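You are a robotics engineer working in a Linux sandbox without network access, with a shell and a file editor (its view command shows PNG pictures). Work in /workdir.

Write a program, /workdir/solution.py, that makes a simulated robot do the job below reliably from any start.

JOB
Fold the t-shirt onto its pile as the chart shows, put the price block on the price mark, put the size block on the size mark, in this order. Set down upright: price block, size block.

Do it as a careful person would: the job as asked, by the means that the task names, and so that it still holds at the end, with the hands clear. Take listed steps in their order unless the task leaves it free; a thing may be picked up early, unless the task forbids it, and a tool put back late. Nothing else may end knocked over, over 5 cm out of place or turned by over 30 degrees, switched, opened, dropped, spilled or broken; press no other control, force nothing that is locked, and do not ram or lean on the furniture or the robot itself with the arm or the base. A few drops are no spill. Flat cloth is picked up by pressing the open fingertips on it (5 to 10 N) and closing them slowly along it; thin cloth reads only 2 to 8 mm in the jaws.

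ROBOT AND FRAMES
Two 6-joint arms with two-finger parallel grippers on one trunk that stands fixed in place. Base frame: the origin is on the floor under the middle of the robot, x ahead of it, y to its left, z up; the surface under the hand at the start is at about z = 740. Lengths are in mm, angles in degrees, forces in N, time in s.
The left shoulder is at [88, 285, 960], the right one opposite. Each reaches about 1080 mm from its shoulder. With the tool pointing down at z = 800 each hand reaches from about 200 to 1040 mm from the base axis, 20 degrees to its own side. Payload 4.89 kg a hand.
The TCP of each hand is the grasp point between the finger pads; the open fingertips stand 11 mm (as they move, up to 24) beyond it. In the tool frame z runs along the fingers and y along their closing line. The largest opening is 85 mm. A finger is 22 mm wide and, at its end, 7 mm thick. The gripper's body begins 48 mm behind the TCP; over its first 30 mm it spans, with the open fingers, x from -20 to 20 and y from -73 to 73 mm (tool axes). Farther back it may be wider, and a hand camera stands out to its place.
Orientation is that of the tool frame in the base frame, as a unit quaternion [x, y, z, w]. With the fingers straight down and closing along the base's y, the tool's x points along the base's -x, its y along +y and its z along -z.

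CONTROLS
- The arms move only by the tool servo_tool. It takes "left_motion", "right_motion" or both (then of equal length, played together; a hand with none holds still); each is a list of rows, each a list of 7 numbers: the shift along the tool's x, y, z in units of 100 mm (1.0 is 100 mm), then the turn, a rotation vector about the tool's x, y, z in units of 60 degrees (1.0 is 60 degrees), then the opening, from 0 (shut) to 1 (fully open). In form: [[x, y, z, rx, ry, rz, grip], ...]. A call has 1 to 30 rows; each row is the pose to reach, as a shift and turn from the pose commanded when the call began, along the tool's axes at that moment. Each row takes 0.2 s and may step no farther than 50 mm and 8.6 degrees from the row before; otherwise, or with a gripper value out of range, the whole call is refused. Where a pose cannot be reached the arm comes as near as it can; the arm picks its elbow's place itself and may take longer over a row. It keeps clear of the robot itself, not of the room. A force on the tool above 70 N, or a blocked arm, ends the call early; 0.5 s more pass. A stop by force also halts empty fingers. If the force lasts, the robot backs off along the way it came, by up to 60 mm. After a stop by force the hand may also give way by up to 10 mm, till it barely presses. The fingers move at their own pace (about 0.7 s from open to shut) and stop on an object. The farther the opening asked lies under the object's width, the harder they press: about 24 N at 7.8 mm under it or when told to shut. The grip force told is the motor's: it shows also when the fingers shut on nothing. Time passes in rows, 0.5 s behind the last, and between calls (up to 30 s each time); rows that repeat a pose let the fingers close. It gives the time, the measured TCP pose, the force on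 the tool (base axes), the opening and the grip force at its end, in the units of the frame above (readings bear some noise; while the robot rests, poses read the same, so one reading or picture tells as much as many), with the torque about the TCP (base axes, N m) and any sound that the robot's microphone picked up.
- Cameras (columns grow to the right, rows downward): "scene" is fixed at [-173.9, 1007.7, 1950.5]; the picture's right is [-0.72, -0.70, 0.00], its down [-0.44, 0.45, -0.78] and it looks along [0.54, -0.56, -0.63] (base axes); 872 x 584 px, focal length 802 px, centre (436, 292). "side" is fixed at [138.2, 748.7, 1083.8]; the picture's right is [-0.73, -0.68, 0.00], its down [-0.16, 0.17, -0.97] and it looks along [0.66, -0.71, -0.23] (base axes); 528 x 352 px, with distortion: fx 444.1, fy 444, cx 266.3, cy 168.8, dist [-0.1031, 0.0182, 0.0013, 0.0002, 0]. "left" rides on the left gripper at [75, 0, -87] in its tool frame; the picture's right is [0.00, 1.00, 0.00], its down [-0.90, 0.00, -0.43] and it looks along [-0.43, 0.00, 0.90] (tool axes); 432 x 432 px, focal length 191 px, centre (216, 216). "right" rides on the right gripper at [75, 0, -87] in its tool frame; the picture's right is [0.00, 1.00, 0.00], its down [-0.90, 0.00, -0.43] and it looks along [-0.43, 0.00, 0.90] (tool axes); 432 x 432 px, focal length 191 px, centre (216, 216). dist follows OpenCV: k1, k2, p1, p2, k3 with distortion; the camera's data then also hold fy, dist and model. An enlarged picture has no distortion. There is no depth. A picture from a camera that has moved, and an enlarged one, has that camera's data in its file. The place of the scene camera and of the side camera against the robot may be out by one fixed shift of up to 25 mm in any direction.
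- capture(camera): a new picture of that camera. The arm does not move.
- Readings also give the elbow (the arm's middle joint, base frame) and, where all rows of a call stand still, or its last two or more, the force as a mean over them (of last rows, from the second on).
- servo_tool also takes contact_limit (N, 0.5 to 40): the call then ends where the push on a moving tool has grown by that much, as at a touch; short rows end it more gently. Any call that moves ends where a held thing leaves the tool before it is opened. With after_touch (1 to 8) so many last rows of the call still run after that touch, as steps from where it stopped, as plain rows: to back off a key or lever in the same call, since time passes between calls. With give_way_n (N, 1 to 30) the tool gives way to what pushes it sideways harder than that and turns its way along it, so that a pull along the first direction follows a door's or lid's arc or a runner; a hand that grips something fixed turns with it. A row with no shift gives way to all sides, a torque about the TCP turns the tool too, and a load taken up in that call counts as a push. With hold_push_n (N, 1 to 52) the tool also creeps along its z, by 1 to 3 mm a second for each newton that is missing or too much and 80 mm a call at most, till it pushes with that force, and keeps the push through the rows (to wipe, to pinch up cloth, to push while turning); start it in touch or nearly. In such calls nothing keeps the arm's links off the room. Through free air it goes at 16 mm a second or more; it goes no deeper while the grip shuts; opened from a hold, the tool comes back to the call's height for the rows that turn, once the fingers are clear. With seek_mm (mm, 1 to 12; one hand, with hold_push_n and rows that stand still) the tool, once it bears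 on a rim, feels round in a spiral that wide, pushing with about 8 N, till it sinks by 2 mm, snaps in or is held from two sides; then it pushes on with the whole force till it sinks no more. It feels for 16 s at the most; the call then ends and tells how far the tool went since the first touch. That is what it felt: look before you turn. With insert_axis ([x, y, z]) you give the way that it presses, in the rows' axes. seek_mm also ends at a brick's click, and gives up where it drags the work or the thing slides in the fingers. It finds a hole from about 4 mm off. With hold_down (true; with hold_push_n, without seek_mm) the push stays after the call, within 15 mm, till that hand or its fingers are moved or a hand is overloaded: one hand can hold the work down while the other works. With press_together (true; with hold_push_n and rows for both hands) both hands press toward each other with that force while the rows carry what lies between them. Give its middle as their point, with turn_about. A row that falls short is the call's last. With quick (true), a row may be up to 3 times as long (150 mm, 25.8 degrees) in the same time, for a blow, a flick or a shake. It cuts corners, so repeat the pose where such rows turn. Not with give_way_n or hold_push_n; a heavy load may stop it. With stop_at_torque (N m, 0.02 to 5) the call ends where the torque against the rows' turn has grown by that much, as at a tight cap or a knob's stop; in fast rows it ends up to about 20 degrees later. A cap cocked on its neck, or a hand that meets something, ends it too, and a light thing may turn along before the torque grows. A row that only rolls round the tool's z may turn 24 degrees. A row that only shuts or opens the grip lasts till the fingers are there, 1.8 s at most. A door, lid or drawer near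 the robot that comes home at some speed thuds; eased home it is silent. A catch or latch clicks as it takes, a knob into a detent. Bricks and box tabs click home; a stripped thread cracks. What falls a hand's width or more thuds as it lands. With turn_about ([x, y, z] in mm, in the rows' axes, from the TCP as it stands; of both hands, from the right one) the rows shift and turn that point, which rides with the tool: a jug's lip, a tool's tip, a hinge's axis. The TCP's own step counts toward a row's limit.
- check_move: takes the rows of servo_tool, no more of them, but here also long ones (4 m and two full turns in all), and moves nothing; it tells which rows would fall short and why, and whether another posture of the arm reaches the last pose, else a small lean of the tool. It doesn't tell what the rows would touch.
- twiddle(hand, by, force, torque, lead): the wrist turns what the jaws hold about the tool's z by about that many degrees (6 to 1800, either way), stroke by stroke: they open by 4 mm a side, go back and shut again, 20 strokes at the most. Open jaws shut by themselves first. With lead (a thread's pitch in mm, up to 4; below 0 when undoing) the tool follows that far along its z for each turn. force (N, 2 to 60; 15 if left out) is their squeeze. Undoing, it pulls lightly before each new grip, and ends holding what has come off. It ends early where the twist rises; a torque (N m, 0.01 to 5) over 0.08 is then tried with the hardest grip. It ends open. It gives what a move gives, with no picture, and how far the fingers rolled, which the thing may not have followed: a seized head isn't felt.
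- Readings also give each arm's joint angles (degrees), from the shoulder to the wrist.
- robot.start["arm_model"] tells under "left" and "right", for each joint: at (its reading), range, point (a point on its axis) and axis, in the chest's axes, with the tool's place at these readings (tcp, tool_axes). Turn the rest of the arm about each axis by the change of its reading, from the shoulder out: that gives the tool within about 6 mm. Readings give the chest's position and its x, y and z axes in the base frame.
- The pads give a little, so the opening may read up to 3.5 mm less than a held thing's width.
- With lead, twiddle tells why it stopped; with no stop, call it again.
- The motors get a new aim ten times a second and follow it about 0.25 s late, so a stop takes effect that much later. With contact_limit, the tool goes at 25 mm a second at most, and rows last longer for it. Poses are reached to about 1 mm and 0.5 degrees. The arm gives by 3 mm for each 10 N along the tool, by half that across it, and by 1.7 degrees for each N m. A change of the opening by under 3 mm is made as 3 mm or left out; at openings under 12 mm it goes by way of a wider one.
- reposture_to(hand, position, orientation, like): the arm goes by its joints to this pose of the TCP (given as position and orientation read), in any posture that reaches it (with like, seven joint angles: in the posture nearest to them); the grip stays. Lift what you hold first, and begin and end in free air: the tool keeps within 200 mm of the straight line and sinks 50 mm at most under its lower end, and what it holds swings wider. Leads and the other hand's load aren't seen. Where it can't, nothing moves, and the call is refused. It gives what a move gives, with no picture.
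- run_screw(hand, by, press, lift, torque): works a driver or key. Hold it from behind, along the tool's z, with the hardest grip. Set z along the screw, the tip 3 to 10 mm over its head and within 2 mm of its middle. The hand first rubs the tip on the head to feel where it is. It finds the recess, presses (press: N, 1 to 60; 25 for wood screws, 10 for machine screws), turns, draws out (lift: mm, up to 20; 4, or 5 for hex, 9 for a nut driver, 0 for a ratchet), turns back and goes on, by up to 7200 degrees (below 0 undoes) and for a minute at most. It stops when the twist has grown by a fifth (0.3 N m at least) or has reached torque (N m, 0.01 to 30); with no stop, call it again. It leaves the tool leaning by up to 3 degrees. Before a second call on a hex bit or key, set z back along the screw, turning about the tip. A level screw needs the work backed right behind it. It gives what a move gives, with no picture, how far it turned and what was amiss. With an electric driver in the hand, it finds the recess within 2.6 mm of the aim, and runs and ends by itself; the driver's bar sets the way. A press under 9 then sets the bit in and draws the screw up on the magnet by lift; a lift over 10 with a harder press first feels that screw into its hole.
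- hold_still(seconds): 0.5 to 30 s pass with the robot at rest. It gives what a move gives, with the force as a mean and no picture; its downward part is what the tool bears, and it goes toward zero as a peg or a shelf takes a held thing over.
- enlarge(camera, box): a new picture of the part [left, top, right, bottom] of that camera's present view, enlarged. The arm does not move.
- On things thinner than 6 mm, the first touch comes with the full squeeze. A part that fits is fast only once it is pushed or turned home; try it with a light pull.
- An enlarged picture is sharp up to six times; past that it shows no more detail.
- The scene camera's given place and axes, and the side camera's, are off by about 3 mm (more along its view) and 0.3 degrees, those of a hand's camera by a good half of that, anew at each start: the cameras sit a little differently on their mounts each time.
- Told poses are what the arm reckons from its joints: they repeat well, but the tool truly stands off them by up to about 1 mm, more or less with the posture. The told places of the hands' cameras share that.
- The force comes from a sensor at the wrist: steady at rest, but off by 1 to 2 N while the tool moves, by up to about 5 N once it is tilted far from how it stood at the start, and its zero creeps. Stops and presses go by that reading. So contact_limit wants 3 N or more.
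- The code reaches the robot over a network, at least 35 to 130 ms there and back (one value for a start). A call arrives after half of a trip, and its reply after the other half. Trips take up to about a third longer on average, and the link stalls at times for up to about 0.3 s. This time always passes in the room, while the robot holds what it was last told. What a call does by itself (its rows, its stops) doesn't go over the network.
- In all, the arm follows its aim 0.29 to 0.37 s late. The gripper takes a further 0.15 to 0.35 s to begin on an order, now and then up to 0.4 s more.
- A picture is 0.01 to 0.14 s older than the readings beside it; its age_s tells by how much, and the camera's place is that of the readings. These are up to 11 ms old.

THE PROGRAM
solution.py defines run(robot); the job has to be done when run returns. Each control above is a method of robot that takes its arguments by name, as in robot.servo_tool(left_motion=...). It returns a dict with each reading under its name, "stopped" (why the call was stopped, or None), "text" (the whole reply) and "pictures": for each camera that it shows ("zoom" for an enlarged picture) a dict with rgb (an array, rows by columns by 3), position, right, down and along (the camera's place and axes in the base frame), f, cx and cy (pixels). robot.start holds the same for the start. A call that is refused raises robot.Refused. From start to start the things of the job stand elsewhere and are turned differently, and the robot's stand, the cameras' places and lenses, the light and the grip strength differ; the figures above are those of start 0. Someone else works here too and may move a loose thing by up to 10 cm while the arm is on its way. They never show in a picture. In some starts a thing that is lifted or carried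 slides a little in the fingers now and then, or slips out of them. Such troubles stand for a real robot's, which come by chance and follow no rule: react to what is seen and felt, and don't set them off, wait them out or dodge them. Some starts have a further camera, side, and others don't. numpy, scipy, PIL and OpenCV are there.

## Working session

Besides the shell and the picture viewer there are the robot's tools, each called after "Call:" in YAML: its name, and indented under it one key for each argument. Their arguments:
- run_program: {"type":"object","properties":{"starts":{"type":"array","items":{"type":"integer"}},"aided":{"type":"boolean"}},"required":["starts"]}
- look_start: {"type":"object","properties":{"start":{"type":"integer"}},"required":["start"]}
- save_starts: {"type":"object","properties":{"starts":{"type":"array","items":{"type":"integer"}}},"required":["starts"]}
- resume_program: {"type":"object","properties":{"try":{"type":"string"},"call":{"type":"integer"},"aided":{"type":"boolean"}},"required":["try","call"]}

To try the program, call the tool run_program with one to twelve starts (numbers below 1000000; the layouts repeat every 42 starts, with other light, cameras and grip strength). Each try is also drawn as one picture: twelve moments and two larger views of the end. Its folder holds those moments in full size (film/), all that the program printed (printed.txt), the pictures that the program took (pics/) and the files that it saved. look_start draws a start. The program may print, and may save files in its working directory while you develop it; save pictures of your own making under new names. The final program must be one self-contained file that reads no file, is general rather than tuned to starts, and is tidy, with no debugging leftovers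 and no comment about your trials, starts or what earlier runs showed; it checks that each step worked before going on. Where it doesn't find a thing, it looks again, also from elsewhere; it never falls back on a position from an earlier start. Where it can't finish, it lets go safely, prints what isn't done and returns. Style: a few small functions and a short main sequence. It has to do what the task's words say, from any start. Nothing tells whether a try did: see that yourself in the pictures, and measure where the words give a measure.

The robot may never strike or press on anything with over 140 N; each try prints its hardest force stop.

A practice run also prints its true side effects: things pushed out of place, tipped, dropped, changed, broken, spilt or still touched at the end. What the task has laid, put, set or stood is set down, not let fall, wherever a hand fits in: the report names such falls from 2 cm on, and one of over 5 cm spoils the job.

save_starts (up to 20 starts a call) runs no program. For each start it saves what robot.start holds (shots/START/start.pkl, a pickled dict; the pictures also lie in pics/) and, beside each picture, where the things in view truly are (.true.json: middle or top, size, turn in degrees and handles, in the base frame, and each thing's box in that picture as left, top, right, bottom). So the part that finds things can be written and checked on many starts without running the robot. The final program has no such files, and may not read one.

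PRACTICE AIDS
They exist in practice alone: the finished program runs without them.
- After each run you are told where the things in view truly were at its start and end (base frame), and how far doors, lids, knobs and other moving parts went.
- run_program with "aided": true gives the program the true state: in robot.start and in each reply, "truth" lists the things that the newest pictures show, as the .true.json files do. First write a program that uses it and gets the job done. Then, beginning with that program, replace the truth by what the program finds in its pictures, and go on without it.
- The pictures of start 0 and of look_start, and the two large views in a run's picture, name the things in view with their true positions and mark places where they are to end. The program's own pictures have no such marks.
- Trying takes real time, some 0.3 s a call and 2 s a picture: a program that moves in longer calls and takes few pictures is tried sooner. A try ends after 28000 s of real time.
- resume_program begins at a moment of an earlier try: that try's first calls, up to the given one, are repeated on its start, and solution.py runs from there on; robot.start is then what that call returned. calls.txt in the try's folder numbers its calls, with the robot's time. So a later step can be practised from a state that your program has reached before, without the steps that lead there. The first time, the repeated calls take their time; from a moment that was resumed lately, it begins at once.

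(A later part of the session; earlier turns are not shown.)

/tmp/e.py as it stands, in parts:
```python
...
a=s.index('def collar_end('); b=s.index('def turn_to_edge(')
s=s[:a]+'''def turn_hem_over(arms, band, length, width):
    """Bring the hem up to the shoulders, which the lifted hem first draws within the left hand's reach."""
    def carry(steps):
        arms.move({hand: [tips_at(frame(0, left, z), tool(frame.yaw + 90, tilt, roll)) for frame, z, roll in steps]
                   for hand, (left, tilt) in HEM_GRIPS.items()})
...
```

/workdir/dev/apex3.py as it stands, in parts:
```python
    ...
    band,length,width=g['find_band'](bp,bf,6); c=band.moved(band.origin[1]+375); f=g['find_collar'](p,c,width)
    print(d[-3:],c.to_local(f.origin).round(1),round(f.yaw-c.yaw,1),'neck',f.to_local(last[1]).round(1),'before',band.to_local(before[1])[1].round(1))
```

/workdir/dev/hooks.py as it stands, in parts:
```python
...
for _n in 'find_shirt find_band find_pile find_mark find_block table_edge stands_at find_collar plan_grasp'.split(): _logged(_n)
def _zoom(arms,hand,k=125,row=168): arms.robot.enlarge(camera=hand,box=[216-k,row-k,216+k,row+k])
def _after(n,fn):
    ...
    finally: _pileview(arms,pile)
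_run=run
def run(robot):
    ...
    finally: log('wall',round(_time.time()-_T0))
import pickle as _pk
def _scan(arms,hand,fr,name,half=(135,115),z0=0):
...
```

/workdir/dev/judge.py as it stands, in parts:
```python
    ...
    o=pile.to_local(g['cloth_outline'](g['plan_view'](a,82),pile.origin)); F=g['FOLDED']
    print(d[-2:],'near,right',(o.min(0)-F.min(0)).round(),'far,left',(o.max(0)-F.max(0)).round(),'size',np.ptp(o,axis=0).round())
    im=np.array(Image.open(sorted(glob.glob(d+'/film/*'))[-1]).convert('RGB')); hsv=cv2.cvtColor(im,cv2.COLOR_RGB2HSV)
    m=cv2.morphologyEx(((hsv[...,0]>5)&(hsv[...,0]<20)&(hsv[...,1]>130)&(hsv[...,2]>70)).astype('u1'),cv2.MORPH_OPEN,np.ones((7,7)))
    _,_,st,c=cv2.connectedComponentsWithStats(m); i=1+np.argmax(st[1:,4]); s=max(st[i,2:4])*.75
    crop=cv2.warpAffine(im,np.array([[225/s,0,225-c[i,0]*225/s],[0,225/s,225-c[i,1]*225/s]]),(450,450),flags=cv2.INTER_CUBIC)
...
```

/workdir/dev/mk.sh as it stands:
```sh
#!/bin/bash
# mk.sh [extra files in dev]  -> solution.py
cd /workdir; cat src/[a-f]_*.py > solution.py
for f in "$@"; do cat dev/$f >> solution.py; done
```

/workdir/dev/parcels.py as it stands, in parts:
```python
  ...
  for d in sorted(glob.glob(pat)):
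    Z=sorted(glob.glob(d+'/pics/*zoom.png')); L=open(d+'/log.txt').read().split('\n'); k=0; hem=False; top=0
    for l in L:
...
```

```bash
cd /workdir/dev; python3 judge.py '../runs/054*' ; python3 judge.py '../runs/055*'; python3 -c "
from PIL import Image
im=Image.open('t.png'); print(im.size); im.resize((im.width*3//4,im.height*3//4),Image.LANCZOS).save('t.png')"
```

```text
20 near,right [-4.  2.] far,left [-6. 11.] size [218. 189.]
22 near,right [-8.  3.] far,left [-1.  2.] size [227. 180.]
24 near,right [-5. -4.] far,left [-1. -1.] size [224. 183.]
25 near,right [3. 1.] far,left [3. 5.] size [221. 184.]
28 near,right [ 7. -5.] far,left [3. 6.] size [216. 191.]
29 near,right [-7. -2.] far,left [-0.  9.] size [227. 190.]
30 near,right [ 8. -1.] far,left [-8.  3.] size [204. 183.]
33 near,right [-6.  1.] far,left [-14.   7.] size [213. 187.]
37 near,right [-2. -4.] far,left [ 1. 11.] size [224. 194.]
39 near,right [ 3. -4.] far,left [-4.  1.] size [213. 184.]
41 near,right [ 4. -6.] far,left [-5.  2.] size [211. 187.]
45 near,right [ 1. -7.] far,left [-7.  4.] size [212. 191.]
37 near,right [ 0. -5.] far,left [-7.  4.] size [213. 189.]
63 near,right [-0. -2.] far,left [-5.  3.] size [215. 185.]
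65 near,right [2. 1.] far,left [-8. -1.] size [210. 178.]
72 near,right [ 6. -3.] far,left [1. 4.] size [216. 187.]
73 near,right [3. 7.] far,left [-2. 10.] size [216. 183.]
76 near,right [ 2. -3.] far,left [-3.  4.] size [215. 187.]
77 near,right [ 3. -3.] far,left [-2.  1.] size [216. 184.]
79 near,right [-4. -1.] far,left [-13.   7.] size [211. 188.]
80 near,right [ 2. -1.] far,left [-6.  3.] size [212. 184.]
81 near,right [ 3. -3.] far,left [-7. -3.] size [210. 181.]
82 near,right [-6.  2.] far,left [-7. 11.] size [219. 189.]
83 near,right [6. 2.] far,left [-3.  5.] size [212. 183.]
(1680, 2700)
```

View /workdir/dev/t.png

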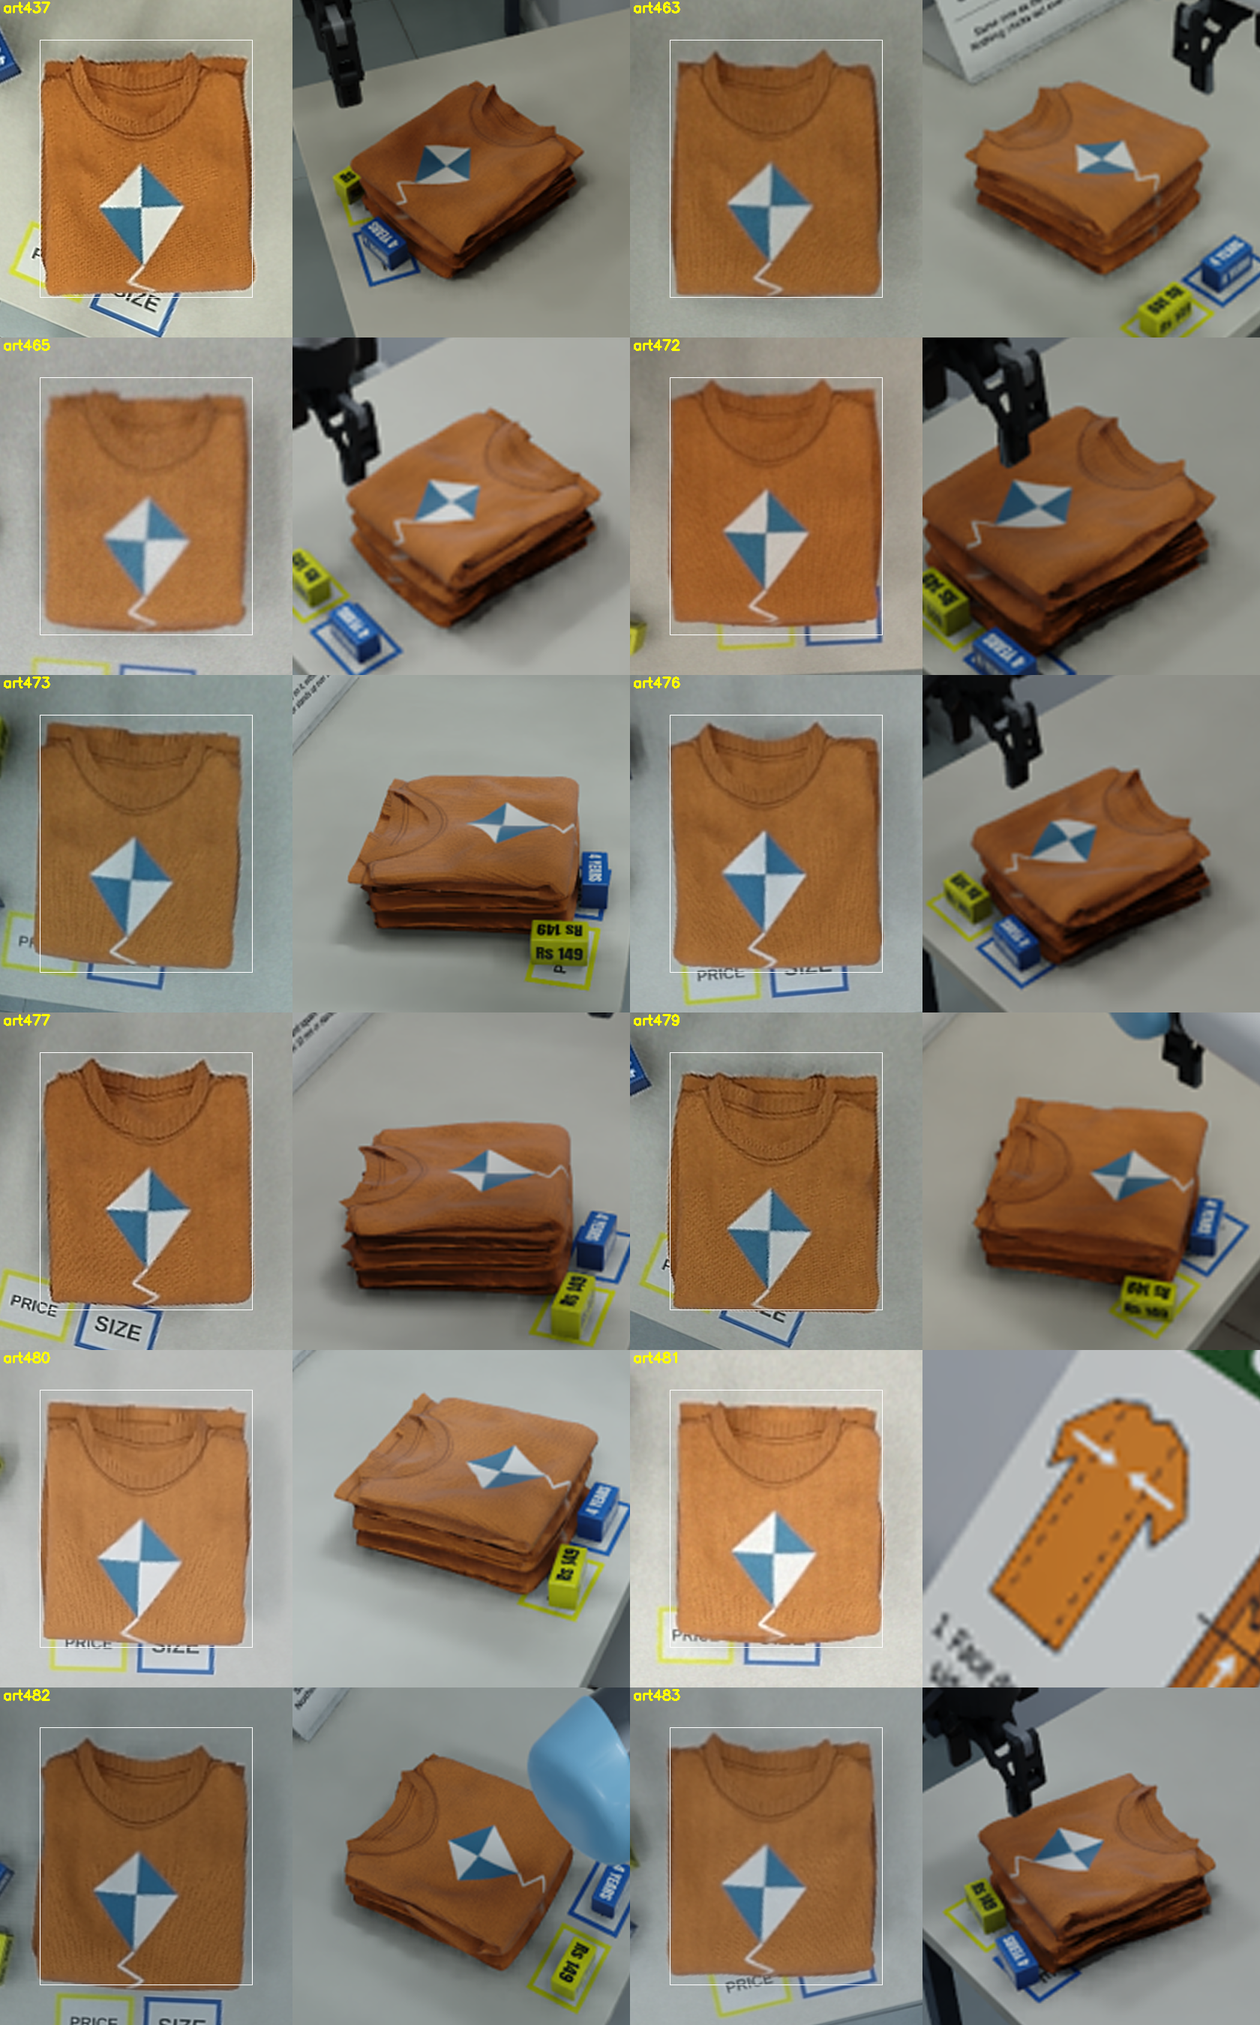

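```bash
cd /workdir/runs; ls -d 0[345]*/ | wc -l; grep -h -i 'stopped\|left the\|slip\|leaves' 0[345]*/log.txt | grep -v 'changed by as much' | sed 's/.*f[0-9.]* //' | cut -c1-110 | sed 's/row [0-9]*/row N/' | sort | uniq -c | sort -rn | head; echo; for f in 0[345]*/log.txt; do n=$(grep -c 'plan_grasp' $f); if [ $n -gt 2 ]; then echo "$f $n $(grep 'put_down' $f | grep -i -c 'stopped in')" ; fi; done | tr '\n' ';' | sed 's/\/log.txt//g'
```

```text
169
      6 stopped in row N (left hand): the held thing left the tool; the commanded pose is now the measured one
      1 stopped in row N (right hand): the held thing left the tool; the commanded pose is now the measured one
      1 stopped in row N (left hand): the force on the tool passed its limit at 92 N (the readings are from after the 
      1 stopped in row N (left hand): the force on the tool passed its limit at 76 N (the readings are from after the 

032_start11 3 2;032_start13 3 2;032_start17 3 3;032_start19 3 2;032_start21 3 2;032_start8 3 2;034_start43 3 2;034_start52 3 3;034_start57 5 3;042_start108 3 1;042_start95 7 0;044_start102 3 6;044_start92 3 3;044_start94 3 3;045_start131 3 0;045_start135 3 0;045_start145 3 0;046_start188 3 0;048_start265 3 0;048_start270 3 0;050_start346 3 0;050_start349 3 0;052_start380 3 1;052_start384 3 0;052_start402 3 1;054_start420 3 0;054_start425 3 0;054_start437 3 0;054_start445 3 1;055_start479 3 0;055_start480 3 1;
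```

```bash
cd /workdir/runs; grep -H 'left the tool\|passed its limit' 0[345]*/log.txt | sed 's/\/log.txt//; s/stopped in row/row/' | cut -c1-230
```

```text
031_start6:[68] slide<turn_to_edge t=130 | r [ 658 -150  817] e[-0.3  0.8 -3.2] F[-0.3  0.3  0.7] w85.2 f0.1 row 2 (right hand): the held thing left the tool; the commanded pose is now the measured one
032_start17:[122] put_down<set_block t=224 | l [824 334 890] e[180.3 241.8 101. ] F[-0.4 -0.2  0.8] w17.1 f1.6 row 5 (left hand): the held thing left the tool; the commanded pose is now the measured one
034_start52:[115] put_down<set_block t=212 | l [628 349 789] e[ 14.8 154.5 -29.2] F[-0.6 -0.2 -0.2] w0.0 f21.2 row 17 (left hand): the held thing left the tool; the commanded pose is now the measured one
044_start102:[106] put_down<set_block t=245 | l [628 193 818] e[  0.7 134.4  38. ] F[ 0.6 -0.7  0.4] w11.5 f2.0 row 21 (left hand): the held thing left the tool; the commanded pose is now the measured one
044_start92:[117] put_down<set_block t=226 | l [630 296 780] e[  0.  125.4 -38.1] F[-0.1  1.2  0.7] w25.3 f1.8 row 21 (left hand): the held thing left the tool; the commanded pose is now the measured one
048_start261:[78] scoop_up<turn_onto_pile t=145 | l [596 -77 755] e[  1.   -0.3 -36. ] F[ 3.4 -0.8 -6.9] w85.2 f0.2 | r [ 593 -223  785] e[ 0.4  0.6 -6.4] F[ 4.  -1.2  2. ] w85.2 f0.1 row 4 (left hand): the force on the tool passe
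048_start261:[79] let_go<recovering t=147 | l [596 -77 755] e[  0.1  -0.4 -59.8] F[ 1.6 -0.3 -5.1] w85.2 f0.3 | r [ 594 -223  815] e[  0.7   0.  -30.1] F[ 3.4 -1.7  2.3] w85.2 f0.0 row 5 (left hand): the force on the tool passed i
052_start380:[117] put_down<set_block t=207 | l [681 132 822] e[39.4 88.6 38.5] F[0.2 0.  0.2] w0.0 f22.3 row 16 (left hand): the held thing left the tool; the commanded pose is now the measured one
055_start480:[110] put_down<set_block t=211 | l [727 264 817] e[97.4  2.7 37.6] F[ 0.3 -0.3  0.1] w39.2 f1.8 row 16 (left hand): the held thing left the tool; the commanded pose is now the measured one
```

```bash
cd /workdir/dev; python3 - <<'E'
s=open('hooks.py').read()
i=s.index("def _zoom("); j=s.index("_run=run"); k=s.index("import pickle as _pk")
open('logonly.py','w').write(s[:i]+s[j:k])
E
./mk.sh logonly.py; tail -8 ../solution.py; python3 -c "import ast;ast.parse(open('/workdir/solution.py').read())"
```

```text
    def g(*a,**k):
        r=f(*a,**k); log('  >',n,_fmt(r)); return r
    globals()[n]=g
for _n in 'find_shirt find_band find_pile find_mark find_block table_edge stands_at find_collar plan_grasp'.split(): _logged(_n)
_run=run
def run(robot):
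    try: _run(_Robot(robot))
    finally: log('wall',round(_time.time()-_T0))
```

Call:
run_program:
  starts: [530,531,532,533,534,535,510,511,516,520,526,527]

```text
start 530: the program ran to its end; ended at 241 s after 117 calls; force stops 0; side effects: none; picture: runs/056_start530/film.png
truly, at the start (base frame, mm): orange t-shirt middle [893.0, -237.0, 742.0], its own corners (two of the hem, then the upper outer ends) [[660.0, -402.0, 742.0], [663.0, -69.0, 742.0], [1010.0, 14.0, 743.0], [1006.0, -491.0, 743.0]], the middle of its top edge [1096.0, -239.0, 742.0], 100% lying open; price block middle [812.0, 411.0, 757.0], turned -48.0 degrees; price mark top [697.0, 240.0, 740.0], turned -90.0 degrees; size block middle [699.0, 403.0, 757.0], turned -5.0 degrees; size mark top [697.0, 145.0, 740.0], turned -90.0 degrees; folded orange t-shirt middle [880.0, 218.0, 792.0], turned -60.0 degrees; folded orange t-shirt middle [889.0, 217.0, 771.0], turned -59.0 degrees; folded orange t-shirt middle [881.0, 218.0, 750.0], turned -61.0 degrees
truly, at the end (base frame, mm): orange t-shirt middle [874.0, 219.0, 813.0], its own corners (two of the hem, then the upper outer ends) [[958.0, 302.0, 817.0], [981.0, 237.0, 813.0], [861.0, 263.0, 818.0], [924.0, 182.0, 812.0]], the middle of its top edge [965.0, 268.0, 810.0], 28% lying open; price block middle [698.0, 242.0, 757.0], turned -90.0 degrees; price mark top [697.0, 240.0, 740.0], turned -90.0 degrees; size block middle [701.0, 151.0, 757.0], turned -90.0 degrees; size mark top [697.0, 145.0, 740.0], turned -90.0 degrees; folded orange t-shirt middle [880.0, 218.0, 792.0], turned -60.0 degrees; folded orange t-shirt middle [889.0, 217.0, 771.0], turned -59.0 degrees; folded orange t-shirt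 middle [881.0, 218.0, 750.0], turned -61.0 degrees; basket tray middle [595.0, -945.0, 978.0], turned 179.0 degrees

start 531: the program ran to its end; ended at 244 s after 117 calls; force stops 0; side effects: none; picture: runs/056_start531/film.png
truly, at the start (base frame, mm): orange t-shirt middle [837.0, -255.0, 742.0], its own corners (two of the hem, then the upper outer ends) [[611.0, -428.0, 742.0], [602.0, -95.0, 742.0], [946.0, -1.0, 743.0], [951.0, -502.0, 742.0]], the middle of its top edge [1040.0, -251.0, 742.0], 100% lying open; price block middle [635.0, 365.0, 757.0], turned -97.0 degrees; price mark top [647.0, 190.0, 740.0], turned -90.0 degrees; size block middle [664.0, 258.0, 757.0], turned -96.0 degrees; size mark top [647.0, 95.0, 740.0], turned -90.0 degrees; folded orange t-shirt middle [832.0, 175.0, 792.0], turned -96.0 degrees; folded orange t-shirt middle [842.0, 168.0, 771.0], turned -95.0 degrees; folded orange t-shirt middle [836.0, 172.0, 750.0], turned -97.0 degrees
truly, at the end (base frame, mm): orange t-shirt middle [820.0, 179.0, 813.0], its own corners (two of the hem, then the upper outer ends) [[927.0, 202.0, 812.0], [937.0, 136.0, 815.0], [820.0, 220.0, 816.0], [837.0, 131.0, 811.0]], the middle of its top edge [921.0, 169.0, 808.0], 28% lying open; price block middle [647.0, 191.0, 757.0], turned -90.0 degrees; price mark top [647.0, 190.0, 740.0], turned -90.0 degrees; size block middle [648.0, 93.0, 757.0], turned -90.0 degrees; size mark top [647.0, 95.0, 740.0], turned -90.0 degrees; folded orange t-shirt middle [832.0, 175.0, 792.0], turned -96.0 degrees; folded orange t-shirt middle [842.0, 168.0, 771.0], turned -95.0 degrees; folded orange t-shirt middle [836.0, 172.0, 750.0], turned -97.0 degrees

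start 532: the program ran to its end; ended at 242 s after 118 calls; force stops 0; side effects: none; picture: runs/056_start532/film.png
truly, at the start (base frame, mm): orange t-shirt middle [851.0, -252.0, 742.0], its own corners (two of the hem, then the upper outer ends) [[624.0, -425.0, 742.0], [615.0, -92.0, 742.0], [959.0, 3.0, 743.0], [973.0, -501.0, 743.0]], the middle of its top edge [1054.0, -247.0, 742.0], 100% lying open; price block middle [645.0, 403.0, 757.0], turned -67.0 degrees; price mark top [647.0, 240.0, 740.0], turned -90.0 degrees; size block middle [799.0, 373.0, 757.0], turned -28.0 degrees; size mark top [647.0, 145.0, 740.0], turned -90.0 degrees
truly, at the end (base frame, mm): orange t-shirt middle [836.0, 178.0, 814.0], its own corners (two of the hem, then the upper outer ends) [[920.0, 260.0, 815.0], [939.0, 204.0, 812.0], [817.0, 226.0, 816.0], [883.0, 142.0, 812.0]], the middle of its top edge [925.0, 228.0, 808.0], 28% lying open; price block middle [646.0, 245.0, 757.0], turned -90.0 degrees; price mark top [647.0, 240.0, 740.0], turned -90.0 degrees; size block middle [647.0, 149.0, 757.0], turned -90.0 degrees; size mark top [647.0, 145.0, 740.0], turned -90.0 degrees; folded orange t-shirt middle [842.0, 179.0, 792.0], turned -63.0 degrees; folded orange t-shirt middle [852.0, 177.0, 771.0], turned -62.0 degrees; folded orange t-shirt middle [844.0, 179.0, 750.0], turned -65.0 degrees

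start 533: the program ran to its end; ended at 248 s after 128 calls; force stops 0; side effects: none; picture: runs/056_start533/film.png
truly, at the start (base frame, mm): orange t-shirt middle [859.0, -311.0, 742.0], its own corners (two of the hem, then the upper outer ends) [[633.0, -486.0, 742.0], [622.0, -153.0, 742.0], [965.0, -55.0, 743.0], [982.0, -559.0, 743.0]], the middle of its top edge [1062.0, -304.0, 742.0], 100% lying open; price block middle [746.0, 303.0, 757.0], turned 88.0 degrees; price mark top [647.0, 190.0, 740.0], turned -90.0 degrees; size block middle [650.0, 276.0, 757.0], turned 171.0 degrees; size mark top [647.0, 95.0, 740.0], turned -90.0 degrees; folded orange t-shirt middle [773.0, 107.0, 792.0], turned -72.0 degrees; folded orange t-shirt middle [785.0, 108.0, 771.0], turned -71.0 degrees; folded orange t-shirt middle [777.0, 114.0, 750.0], turned -74.0 degrees
truly, at the end (base frame, mm): orange t-shirt middle [765.0, 104.0, 813.0], its own corners (two of the hem, then the upper outer ends) [[858.0, 154.0, 812.0], [877.0, 103.0, 814.0], [766.0, 139.0, 815.0], [802.0, 67.0, 812.0]], the middle of its top edge [864.0, 137.0, 810.0], 28% lying open; price block middle [649.0, 191.0, 757.0], turned 19.0 degrees; price mark top [647.0, 190.0, 740.0], turned -90.0 degrees; size block middle [644.0, 97.0, 757.0], turned -72.0 degrees; size mark top [647.0, 95.0, 740.0], turned -90.0 degrees; folded orange t-shirt middle [776.0, 107.0, 792.0], turned -72.0 degrees; folded orange t-shirt middle [787.0, 108.0, 771.0], turned -71.0 degrees; folded orange t-shirt middle [780.0, 113.0, 750.0], turned -73.0 degrees

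start 534: the program ran to its end; ended at 240 s after 118 calls; force stops 0; side effects: none; picture: runs/056_start534/film.png
truly, at the start (base frame, mm): orange t-shirt middle [854.0, -282.0, 742.0], its own corners (two of the hem, then the upper outer ends) [[627.0, -455.0, 742.0], [618.0, -122.0, 742.0], [962.0, -27.0, 743.0], [975.0, -531.0, 743.0]], the middle of its top edge [1057.0, -277.0, 742.0], 100% lying open; price block middle [643.0, 256.0, 757.0], turned 117.0 degrees; price mark top [647.0, 190.0, 740.0], turned -90.0 degrees; size block middle [855.0, 337.0, 757.0], turned -118.0 degrees; size mark top [647.0, 95.0, 740.0], turned -90.0 degrees; folded orange t-shirt middle [841.0, 129.0, 792.0], turned -71.0 degrees; folded orange t-shirt middle [852.0, 129.0, 771.0], turned -70.0 degrees; folded orange t-shirt middle [845.0, 134.0, 750.0], turned -72.0 degrees
truly, at the end (base frame, mm): orange t-shirt middle [835.0, 123.0, 813.0], its own corners (two of the hem, then the upper outer ends) [[931.0, 180.0, 816.0], [941.0, 134.0, 812.0], [830.0, 173.0, 815.0], [866.0, 71.0, 811.0]], the middle of its top edge [932.0, 160.0, 809.0], 28% lying open; price block middle [648.0, 190.0, 757.0], turned 90.0 degrees; price mark top [647.0, 190.0, 740.0], turned -90.0 degrees; size block middle [648.0, 94.0, 757.0], turned -90.0 degrees; size mark top [647.0, 95.0, 740.0], turned -90.0 degrees; folded orange t-shirt middle [841.0, 129.0, 792.0], turned -71.0 degrees; folded orange t-shirt middle [852.0, 129.0, 771.0], turned -70.0 degrees; folded orange t-shirt middle [845.0, 134.0, 750.0], turned -72.0 degrees

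start 535: the program ran to its end; ended at 237 s after 117 calls; force stops 0; side effects: none; picture: runs/056_start535/film.png
truly, at the start (base frame, mm): orange t-shirt middle [850.0, -291.0, 742.0], its own corners (two of the hem, then the upper outer ends) [[626.0, -468.0, 742.0], [611.0, -135.0, 742.0], [953.0, -34.0, 743.0], [976.0, -538.0, 743.0]], the middle of its top edge [1053.0, -282.0, 742.0], 100% lying open; price block middle [694.0, 355.0, 757.0], turned 109.0 degrees; price mark top [647.0, 190.0, 740.0], turned -90.0 degrees; size block middle [621.0, 299.0, 757.0], turned 51.0 degrees; size mark top [647.0, 95.0, 740.0], turned -90.0 degrees; folded orange t-shirt middle [805.0, 160.0, 792.0], turned -80.0 degrees; folded orange t-shirt middle [817.0, 165.0, 771.0], turned -79.0 degrees; folded orange t-shirt middle [810.0, 170.0, 750.0], turned -82.0 degrees
truly, at the end (base frame, mm): orange t-shirt middle [789.0, 157.0, 814.0], its own corners (two of the hem, then the upper outer ends) [[889.0, 209.0, 813.0], [890.0, 144.0, 815.0], [789.0, 209.0, 816.0], [814.0, 109.0, 811.0]], the middle of its top edge [892.0, 177.0, 809.0], 27% lying open; price block middle [648.0, 188.0, 757.0], turned 90.0 degrees; price mark top [647.0, 190.0, 740.0], turned -90.0 degrees; size block middle [648.0, 93.0, 757.0], turned 90.0 degrees; size mark top [647.0, 95.0, 740.0], turned -90.0 degrees; folded orange t-shirt middle [805.0, 160.0, 792.0], turned -80.0 degrees; folded orange t-shirt middle [817.0, 165.0, 771.0], turned -79.0 degrees; folded orange t-shirt middle [810.0, 170.0, 750.0], turned -82.0 degrees

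start 510: the program ran to its end; ended at 241 s after 118 calls; force stops 0; side effects: none; picture: runs/056_start510/film.png
truly, at the start (base frame, mm): orange t-shirt middle [840.0, -281.0, 742.0], its own corners (two of the hem, then the upper outer ends) [[616.0, -458.0, 742.0], [601.0, -125.0, 742.0], [943.0, -24.0, 743.0], [966.0, -528.0, 743.0]], the middle of its top edge [1043.0, -272.0, 742.0], 100% lying open; price block middle [666.0, 284.0, 757.0], turned -170.0 degrees; price mark top [647.0, 190.0, 740.0], turned -90.0 degrees; size block middle [775.0, 318.0, 757.0], turned 53.0 degrees; size mark top [647.0, 95.0, 740.0], turned -90.0 degrees; folded orange t-shirt middle [860.0, 139.0, 792.0], turned -80.0 degrees; folded orange t-shirt middle [872.0, 144.0, 771.0], turned -79.0 degrees; folded orange t-shirt middle [865.0, 149.0, 750.0], turned -82.0 degrees
truly, at the end (base frame, mm): orange t-shirt middle [851.0, 141.0, 813.0], its own corners (two of the hem, then the upper outer ends) [[959.0, 188.0, 820.0], [968.0, 122.0, 814.0], [847.0, 190.0, 816.0], [873.0, 88.0, 811.0]], the middle of its top edge [951.0, 159.0, 813.0], 28% lying open; price block middle [647.0, 188.0, 757.0], turned -90.0 degrees; price mark top [647.0, 190.0, 740.0], turned -90.0 degrees; size block middle [647.0, 93.0, 757.0], turned 90.0 degrees; size mark top [647.0, 95.0, 740.0], turned -90.0 degrees; folded orange t-shirt middle [860.0, 139.0, 792.0], turned -80.0 degrees; folded orange t-shirt middle [872.0, 144.0, 771.0], turned -79.0 degrees; folded orange t-shirt middle [865.0, 149.0, 750.0], turned -82.0 degrees

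start 511: the program ran to its end; ended at 230 s after 118 calls; force stops 0; side effects: none; picture: runs/056_start511/film.png
truly, at the start (base frame, mm): orange t-shirt middle [850.0, -287.0, 742.0], its own corners (two of the hem, then the upper outer ends) [[617.0, -452.0, 742.0], [620.0, -119.0, 742.0], [967.0, -36.0, 743.0], [963.0, -541.0, 743.0]], the middle of its top edge [1053.0, -289.0, 742.0], 100% lying open; price block middle [843.0, 335.0, 757.0], turned -28.0 degrees; price mark top [647.0, 190.0, 740.0], turned -90.0 degrees; size block middle [711.0, 329.0, 757.0], turned -43.0 degrees; size mark top [647.0, 95.0, 740.0], turned -90.0 degrees; folded orange t-shirt middle [854.0, 158.0, 792.0], turned -99.0 degrees; folded orange t-shirt middle [864.0, 149.0, 771.0], turned -98.0 degrees; folded orange t-shirt middle [858.0, 154.0, 750.0], turned -100.0 degrees
truly, at the end (base frame, mm): orange t-shirt middle [844.0, 163.0, 813.0], its own corners (two of the hem, then the upper outer ends) [[957.0, 169.0, 814.0], [947.0, 110.0, 813.0], [857.0, 205.0, 816.0], [852.0, 106.0, 811.0]], the middle of its top edge [949.0, 151.0, 810.0], 27% lying open; price block middle [651.0, 194.0, 757.0], turned -90.0 degrees; price mark top [647.0, 190.0, 740.0], turned -90.0 degrees; size block middle [651.0, 98.0, 757.0], turned -90.0 degrees; size mark top [647.0, 95.0, 740.0], turned -90.0 degrees; folded orange t-shirt middle [855.0, 158.0, 792.0], turned -99.0 degrees; folded orange t-shirt middle [864.0, 149.0, 771.0], turned -98.0 degrees; folded orange t-shirt middle [858.0, 154.0, 750.0], turned -100.0 degrees

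start 516: the program ran to its end; ended at 235 s after 118 calls; force stops 0; side effects: none; picture: runs/056_start516/film.png
truly, at the start (base frame, mm): orange t-shirt middle [840.0, -269.0, 742.0], its own corners (two of the hem, then the upper outer ends) [[620.0, -451.0, 742.0], [598.0, -119.0, 742.0], [938.0, -9.0, 743.0], [972.0, -513.0, 743.0]], the middle of its top edge [1042.0, -255.0, 742.0], 100% lying open; price block middle [767.0, 283.0, 757.0], turned -113.0 degrees; price mark top [647.0, 190.0, 740.0], turned -90.0 degrees; size block middle [885.0, 335.0, 757.0], turned -173.0 degrees; size mark top [647.0, 95.0, 740.0], turned -90.0 degrees; folded orange t-shirt middle [795.0, 112.0, 792.0], turned -84.0 degrees; folded orange t-shirt middle [808.0, 116.0, 771.0], turned -83.0 degrees; folded orange t-shirt middle [801.0, 119.0, 750.0], turned -86.0 degrees
truly, at the end (base frame, mm): orange t-shirt middle [790.0, 110.0, 814.0], its own corners (two of the hem, then the upper outer ends) [[896.0, 144.0, 814.0], [899.0, 99.0, 812.0], [789.0, 159.0, 816.0], [821.0, 64.0, 812.0]], the middle of its top edge [894.0, 120.0, 809.0], 27% lying open; price block middle [648.0, 189.0, 757.0], turned -90.0 degrees; price mark top [647.0, 190.0, 740.0], turned -90.0 degrees; size block middle [650.0, 95.0, 757.0], turned -89.0 degrees; size mark top [647.0, 95.0, 740.0], turned -90.0 degrees; folded orange t-shirt middle [795.0, 112.0, 792.0], turned -84.0 degrees; folded orange t-shirt middle [808.0, 116.0, 771.0], turned -83.0 degrees; folded orange t-shirt middle [801.0, 119.0, 750.0], turned -86.0 degrees

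start 520: the program ran to its end; ended at 241 s after 119 calls; force stops 0; side effects: none; picture: runs/056_start520/film.png
truly, at the start (base frame, mm): orange t-shirt middle [899.0, -292.0, 742.0], its own corners (two of the hem, then the upper outer ends) [[656.0, -440.0, 742.0], [681.0, -108.0, 742.0], [1032.0, -49.0, 743.0], [994.0, -552.0, 743.0]], the middle of its top edge [1101.0, -307.0, 742.0], 100% lying open; price block middle [931.0, 351.0, 757.0], turned -35.0 degrees; price mark top [697.0, 190.0, 740.0], turned -90.0 degrees; size block middle [777.0, 350.0, 757.0], turned 58.0 degrees; size mark top [697.0, 95.0, 740.0], turned -90.0 degrees; folded orange t-shirt middle [838.0, 173.0, 792.0], turned -103.0 degrees; folded orange t-shirt middle [847.0, 163.0, 771.0], turned -102.0 degrees; folded orange t-shirt middle [842.0, 171.0, 750.0], turned -104.0 degrees
truly, at the end (base frame, mm): orange t-shirt middle [835.0, 169.0, 813.0], its own corners (two of the hem, then the upper outer ends) [[947.0, 174.0, 815.0], [934.0, 124.0, 813.0], [852.0, 214.0, 816.0], [847.0, 109.0, 812.0]], the middle of its top edge [940.0, 154.0, 810.0], 27% lying open; price block middle [697.0, 187.0, 757.0], turned -12.0 degrees; price mark top [697.0, 190.0, 740.0], turned -90.0 degrees; size block middle [696.0, 92.0, 757.0], turned 90.0 degrees; size mark top [697.0, 95.0, 740.0], turned -90.0 degrees; folded orange t-shirt middle [839.0, 171.0, 792.0], turned -101.0 degrees; folded orange t-shirt middle [848.0, 160.0, 771.0], turned -100.0 degrees; folded orange t-shirt middle [843.0, 168.0, 750.0], turned -102.0 degrees

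start 526: the program ran to its end; ended at 236 s after 118 calls; force stops 0; side effects: none; picture: runs/056_start526/film.png
truly, at the start (base frame, mm): orange t-shirt middle [850.0, -316.0, 742.0], its own corners (two of the hem, then the upper outer ends) [[607.0, -464.0, 742.0], [632.0, -132.0, 742.0], [983.0, -73.0, 743.0], [945.0, -576.0, 742.0]], the middle of its top edge [1052.0, -331.0, 742.0], 100% lying open; price block middle [648.0, 353.0, 757.0], turned -33.0 degrees; price mark top [647.0, 190.0, 740.0], turned -90.0 degrees; size block middle [807.0, 363.0, 757.0], turned -143.0 degrees; size mark top [647.0, 95.0, 740.0], turned -90.0 degrees; folded orange t-shirt middle [802.0, 150.0, 792.0], turned -78.0 degrees; folded orange t-shirt middle [814.0, 155.0, 771.0], turned -77.0 degrees; folded orange t-shirt middle [807.0, 160.0, 750.0], turned -80.0 degrees
truly, at the end (base frame, mm): orange t-shirt middle [792.0, 144.0, 813.0], its own corners (two of the hem, then the upper outer ends) [[898.0, 204.0, 815.0], [913.0, 129.0, 812.0], [786.0, 184.0, 820.0], [809.0, 92.0, 811.0]], the middle of its top edge [892.0, 175.0, 809.0], 28% lying open; price block middle [645.0, 190.0, 757.0], turned -91.0 degrees; price mark top [647.0, 190.0, 740.0], turned -90.0 degrees; size block middle [646.0, 92.0, 757.0], turned -90.0 degrees; size mark top [647.0, 95.0, 740.0], turned -90.0 degrees; folded orange t-shirt middle [802.0, 150.0, 792.0], turned -78.0 degrees; folded orange t-shirt middle [814.0, 155.0, 771.0], turned -77.0 degrees; folded orange t-shirt middle [807.0, 160.0, 750.0], turned -80.0 degrees

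start 527: the program ran to its end; ended at 233 s after 118 calls; force stops 0; side effects: none; picture: runs/056_start527/film.png
truly, at the start (base frame, mm): orange t-shirt middle [845.0, -290.0, 742.0], its own corners (two of the hem, then the upper outer ends) [[604.0, -443.0, 742.0], [623.0, -110.0, 742.0], [974.0, -44.0, 743.0], [945.0, -548.0, 743.0]], the middle of its top edge [1047.0, -301.0, 742.0], 100% lying open; price block middle [650.0, 290.0, 757.0], turned 154.0 degrees; price mark top [647.0, 190.0, 740.0], turned -90.0 degrees; size block middle [756.0, 345.0, 757.0], turned -91.0 degrees; size mark top [647.0, 95.0, 740.0], turned -90.0 degrees; folded orange t-shirt middle [833.0, 136.0, 792.0], turned -75.0 degrees; folded orange t-shirt middle [845.0, 139.0, 771.0], turned -74.0 degrees; folded orange t-shirt middle [838.0, 145.0, 750.0], turned -76.0 degrees
truly, at the end (base frame, mm): orange t-shirt middle [824.0, 134.0, 813.0], its own corners (two of the hem, then the upper outer ends) [[924.0, 194.0, 815.0], [940.0, 128.0, 814.0], [820.0, 175.0, 814.0], [851.0, 103.0, 810.0]], the middle of its top edge [919.0, 157.0, 808.0], 29% lying open; price block middle [647.0, 187.0, 757.0], turned 90.0 degrees; price mark top [647.0, 190.0, 740.0], turned -90.0 degrees; size block middle [647.0, 93.0, 757.0], turned -91.0 degrees; size mark top [647.0, 95.0, 740.0], turned -90.0 degrees; folded orange t-shirt middle [833.0, 136.0, 792.0], turned -75.0 degrees; folded orange t-shirt middle [845.0, 139.0, 771.0], turned -74.0 degrees; folded orange t-shirt middle [838.0, 145.0, 750.0], turned -76.0 degrees
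```

```bash
cd /workdir/dev; cat ../runs/056*/printed.txt; python3 - <<'E'
s=open('judge.py').read()
s=s.replace("i=1+np.argmax(st[1:,4]); s=","i=1+np.argmax(st[1:,4]**2/(st[1:,2]*st[1:,3])); s=").replace("print(d[-2:]","print(d[-3:]")
open('judge.py','w').write(s)
E
python3 judge.py '../runs/056*'; python3 -c "
from PIL import Image
im=Image.open('t.png'); im.resize((im.width*2//3,im.height*2//3),Image.LANCZOS).save('t.png')"; grep -h 'stopped' ../runs/056*/log.txt | grep -v pat_down | cut -c1-150
```

```text
510 near,right [-2.  1.] far,left [-4. 10.] size [219. 188.]
511 near,right [-3.  1.] far,left [-7.  5.] size [216. 184.]
516 near,right [5. 2.] far,left [-5. -2.] size [210. 176.]
520 near,right [ 0. -4.] far,left [ 1. -4.] size [221. 181.]
526 near,right [ 2. -6.] far,left [-7.  2.] size [211. 188.]
527 near,right [ 4. -5.] far,left [-7.  7.] size [209. 192.]
530 near,right [4. 1.] far,left [-2.  8.] size [215. 186.]
531 near,right [-2. -4.] far,left [-1.  9.] size [221. 193.]
532 near,right [ 4. -0.] far,left [-5.  4.] size [212. 184.]
533 near,right [ 3. -4.] far,left [-7.  8.] size [211. 192.]
534 near,right [ 3. -3.] far,left [-5.  4.] size [213. 186.]
535 near,right [-4.  1.] far,left [-10.   1.] size [214. 180.]
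[97] put_down<set_block t=193 | l [684 237 822] e[34.5 41.5 38.7] F[ 0.6 -0.1 -0.2] w0.0 f17.7 stopped in row 10 (left hand): the held thing left the 
[108] put_down<set_block t=216 | l [647 198 779] e[0.5 0.6 8.4] F[1.3 0.  0.7] w55.3 f33.9 stopped in row 4 (left hand): the force on the tool changed
```

View /workdir/dev/t.png

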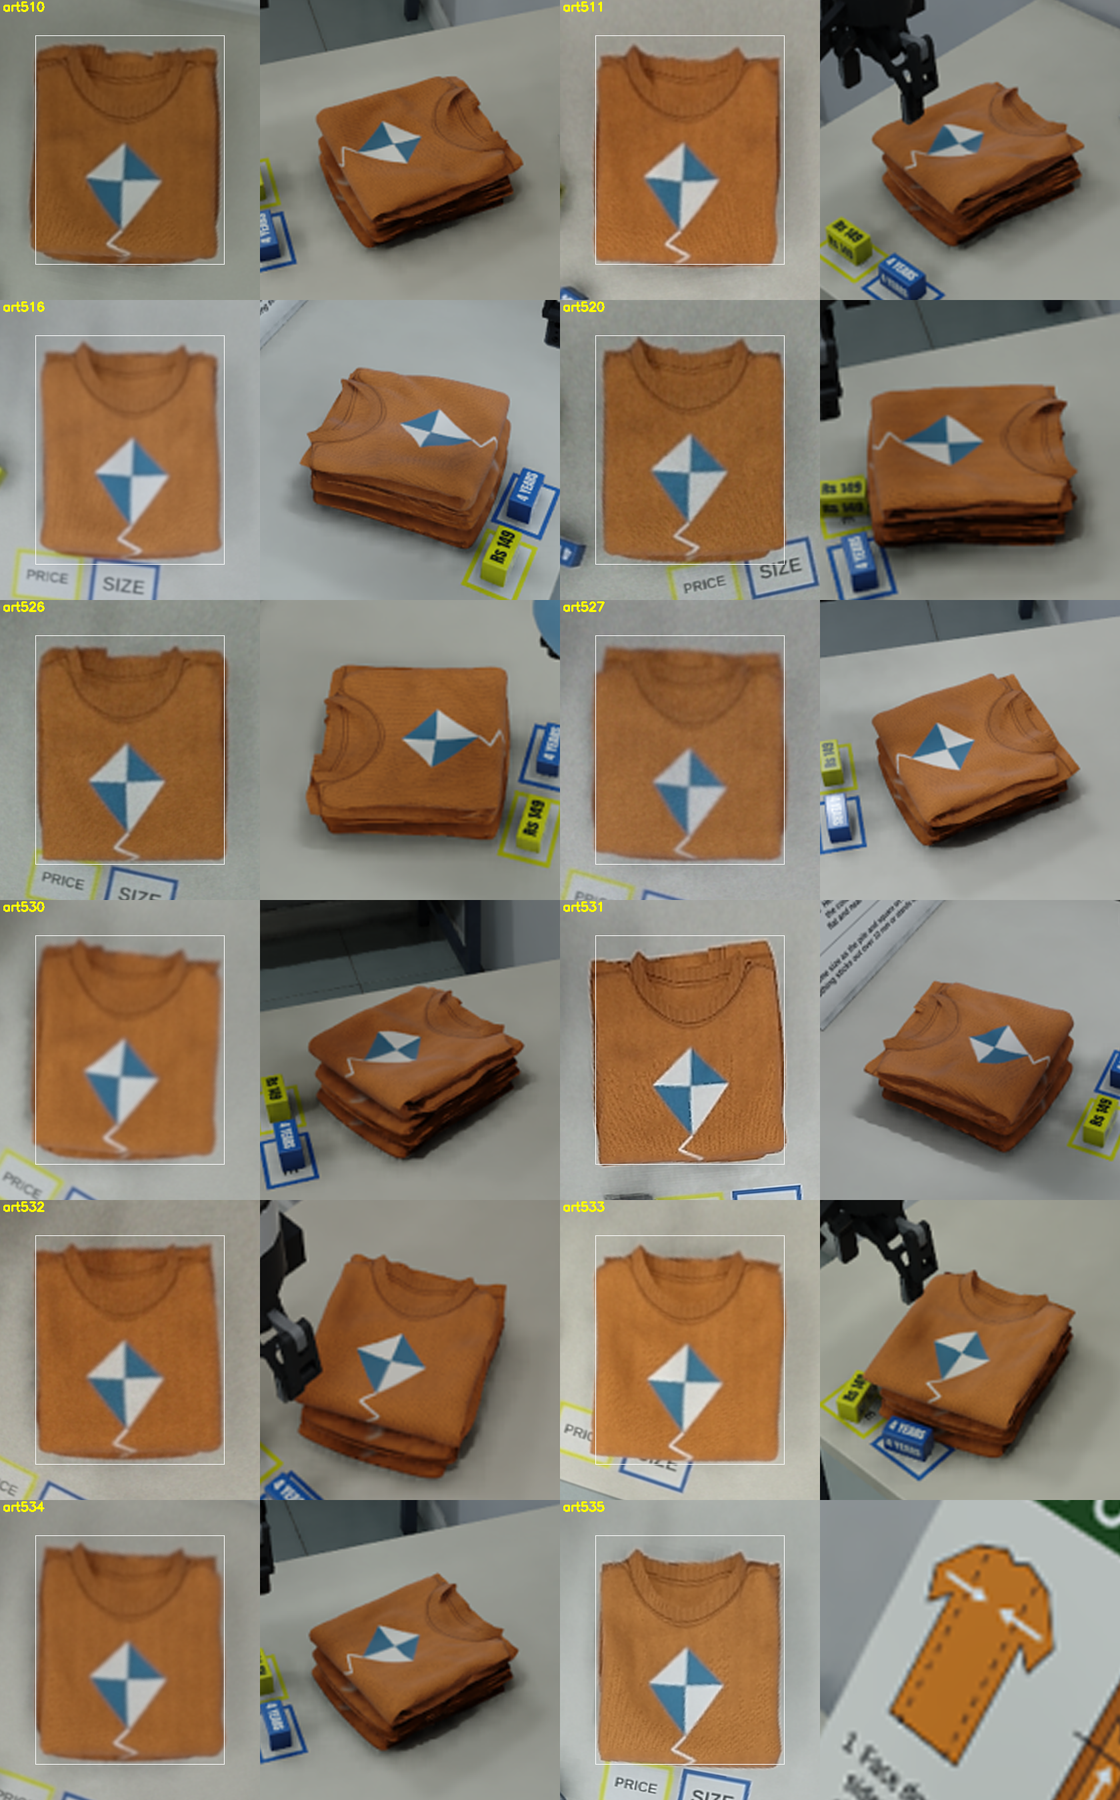

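```bash
cd /workdir; dev/mk.sh; wc -l solution.py; awk 'length>120{print FILENAME": "FNR": "length}' solution.py; python3 -m pyflakes solution.py 2>&1 | head; python3 - <<'E'
import ast,re,collections
s=open('/workdir/solution.py').read(); t=ast.parse(s)
names=[n.name for n in ast.walk(t) if isinstance(n,(ast.FunctionDef,ast.ClassDef))]
for n in t.body:
    if isinstance(n,ast.Assign):
        names+=[x.id for x in ast.walk(n.targets[0]) if isinstance(x,ast.Name)]
print('used once:',[n for n in names if len(re.findall(r'\b'+n+r'\b',s))<2])
for f in ast.walk(t):
    if isinstance(f,ast.FunctionDef):
        st={x.id for x in ast.walk(f) if isinstance(x,ast.Name) and isinstance(x.ctx,ast.Store)}|{a.arg for a in f.args.args}
        ld={x.id for x in ast.walk(f) if isinstance(x,ast.Name) and isinstance(x.ctx,ast.Load)}
        u=st-ld-{'_','self'}
        if u: print(f.name,u)
print('longest',sorted([(f.end_lineno-f.lineno+1,f.name) for f in t.body if isinstance(f,ast.FunctionDef)])[-5:])
print(re.findall(r'.*(?:open\(|truth|print\(|import ).*',s))
print([l.strip() for l in s.split('\n') if '#' in l and '-----' not in l])
print('triple blank' , '\n\n\n\n' in s, repr(s[-30:]))
E
sed -n '/^def see_blocks/,$p' solution.py
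```

```text
877 solution.py
python3.13: No module named pyflakes
used once: ['__call__']
longest [(18, 'lay_on_pile'), (20, 'find_block'), (23, 'turn_side_over'), (25, 'plan_route'), (29, 'plan_grasp')]
['from collections import namedtuple', 'from contextlib import contextmanager', 'import cv2', 'import numpy as np', 'from scipy import ndimage, optimize', 'from scipy.spatial.transform import Rotation', '        print(f"Not done: {\', \'.join(to_do)} ({trouble})")']
["# The flat shirt's left half as (distance from the hem, distance from the middle).", '# The same for a folded shirt, from its centre.', '# Plan views have one pixel a millimetre, with rows along x and columns along y.', "# Where a side is pinched: the point of the edge, the edge's direction, how far in the inner pad", "# stands, the tool's tilt, and the distance from the shirt's middle of the line that it swings round.", '# Where the hands press to slide the shirt before each fold, as (along, to the left, tilt).', "# Where the hands take the hem, and the folded shirt's open end, as (to the left, tilt).", 'goal = goal.moved(100, yaw=-2).moved(-100)  # the cloth lags a little behind the turning hand']
triple blank False 'ble})")\n        arms.let_go()\n'
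def see_blocks(arms, name, marks, places, near):
    """The block's frame, and the frames where the other block was seen or last set down."""
    other, seen = SIZE if name == PRICE else PRICE, {}

    def finder(picture):
        for which, mark in marks.items():
            seen[which] = find_block(picture, which, mark) or seen.get(which)
        others = [frame for frame in (seen[other], places.get(other)) if frame]
        return (seen[name], others) if seen[name] and others else None

    return arms.find("a block", finder, "left", near.origin, 300)


def set_block(arms, name, marks, pile, places):
    """Take a block to its mark. places holds where each block was last set down."""
    near = places.get(name, marks[PRICE].moved(140, 100))
    for _ in range(TRIES):
        near, others = see_blocks(arms, name, marks, places, near)
        obstacles = [(pile, (*PILE[:2], PILE[2] + 40))] + [(other, BLOCK) for other in others]
        grip, place = plan_grasp(near, marks[name], pile, obstacles)
        with recovering(arms):
            block = pick_up(arms, name, marks[name], near, grip)
            near = places[name] = place
            put_down(arms, plan_route(block, place, grip, obstacles, marks[name]))
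            return
    raise Unfinished(f"the {name} could not be carried")


def is_set(arms, name, mark, place):
    """Whether a block stands where it was set down. Glare may hide it from one look, but not from two."""
    def shows_it(picture):
        block = find_block(picture, name, mark)
        return stands_at(picture, name, place) or block is not None and apart(block, place) < 10

    return place is not None and any(shows_it(arms.look("left", place.origin + aside * Y, 300)) for aside in (0, 80))


# ---------------------------------------------------------------- the job

def survey(arms):
    """The table's near edge, the marks and the pile."""
    def finder(picture):
        marks = {name: find_mark(picture, name) for name in COLOUR}
        return (table_edge(picture), marks) if all(marks.values()) else None

    edge, marks = arms.find("the pair of marks", finder, "left", (770, 150), 350)
    return edge, marks, arms.find("the pile", find_pile, "left", marks[SIZE](200, 30))


def run(robot):
    arms, places = Arms(robot), {}
    to_do = ["t-shirt", PRICE, SIZE]
    try:
        edge, marks, pile = survey(arms)
        pile = fold_shirt(arms, edge, pile)
        to_do.remove("t-shirt")
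        for _ in range(2 * TRIES):
            set_block(arms, to_do[0], marks, pile, places)
            to_do = [name for name, mark in marks.items() if not is_set(arms, name, mark, places.get(name))]
            if not to_do:
                return
        raise Unfinished("a block would not stay on its mark")
    except (Unfinished, robot.Refused) as trouble:
        print(f"Not done: {', '.join(to_do)} ({trouble})")
        arms.let_go()
```

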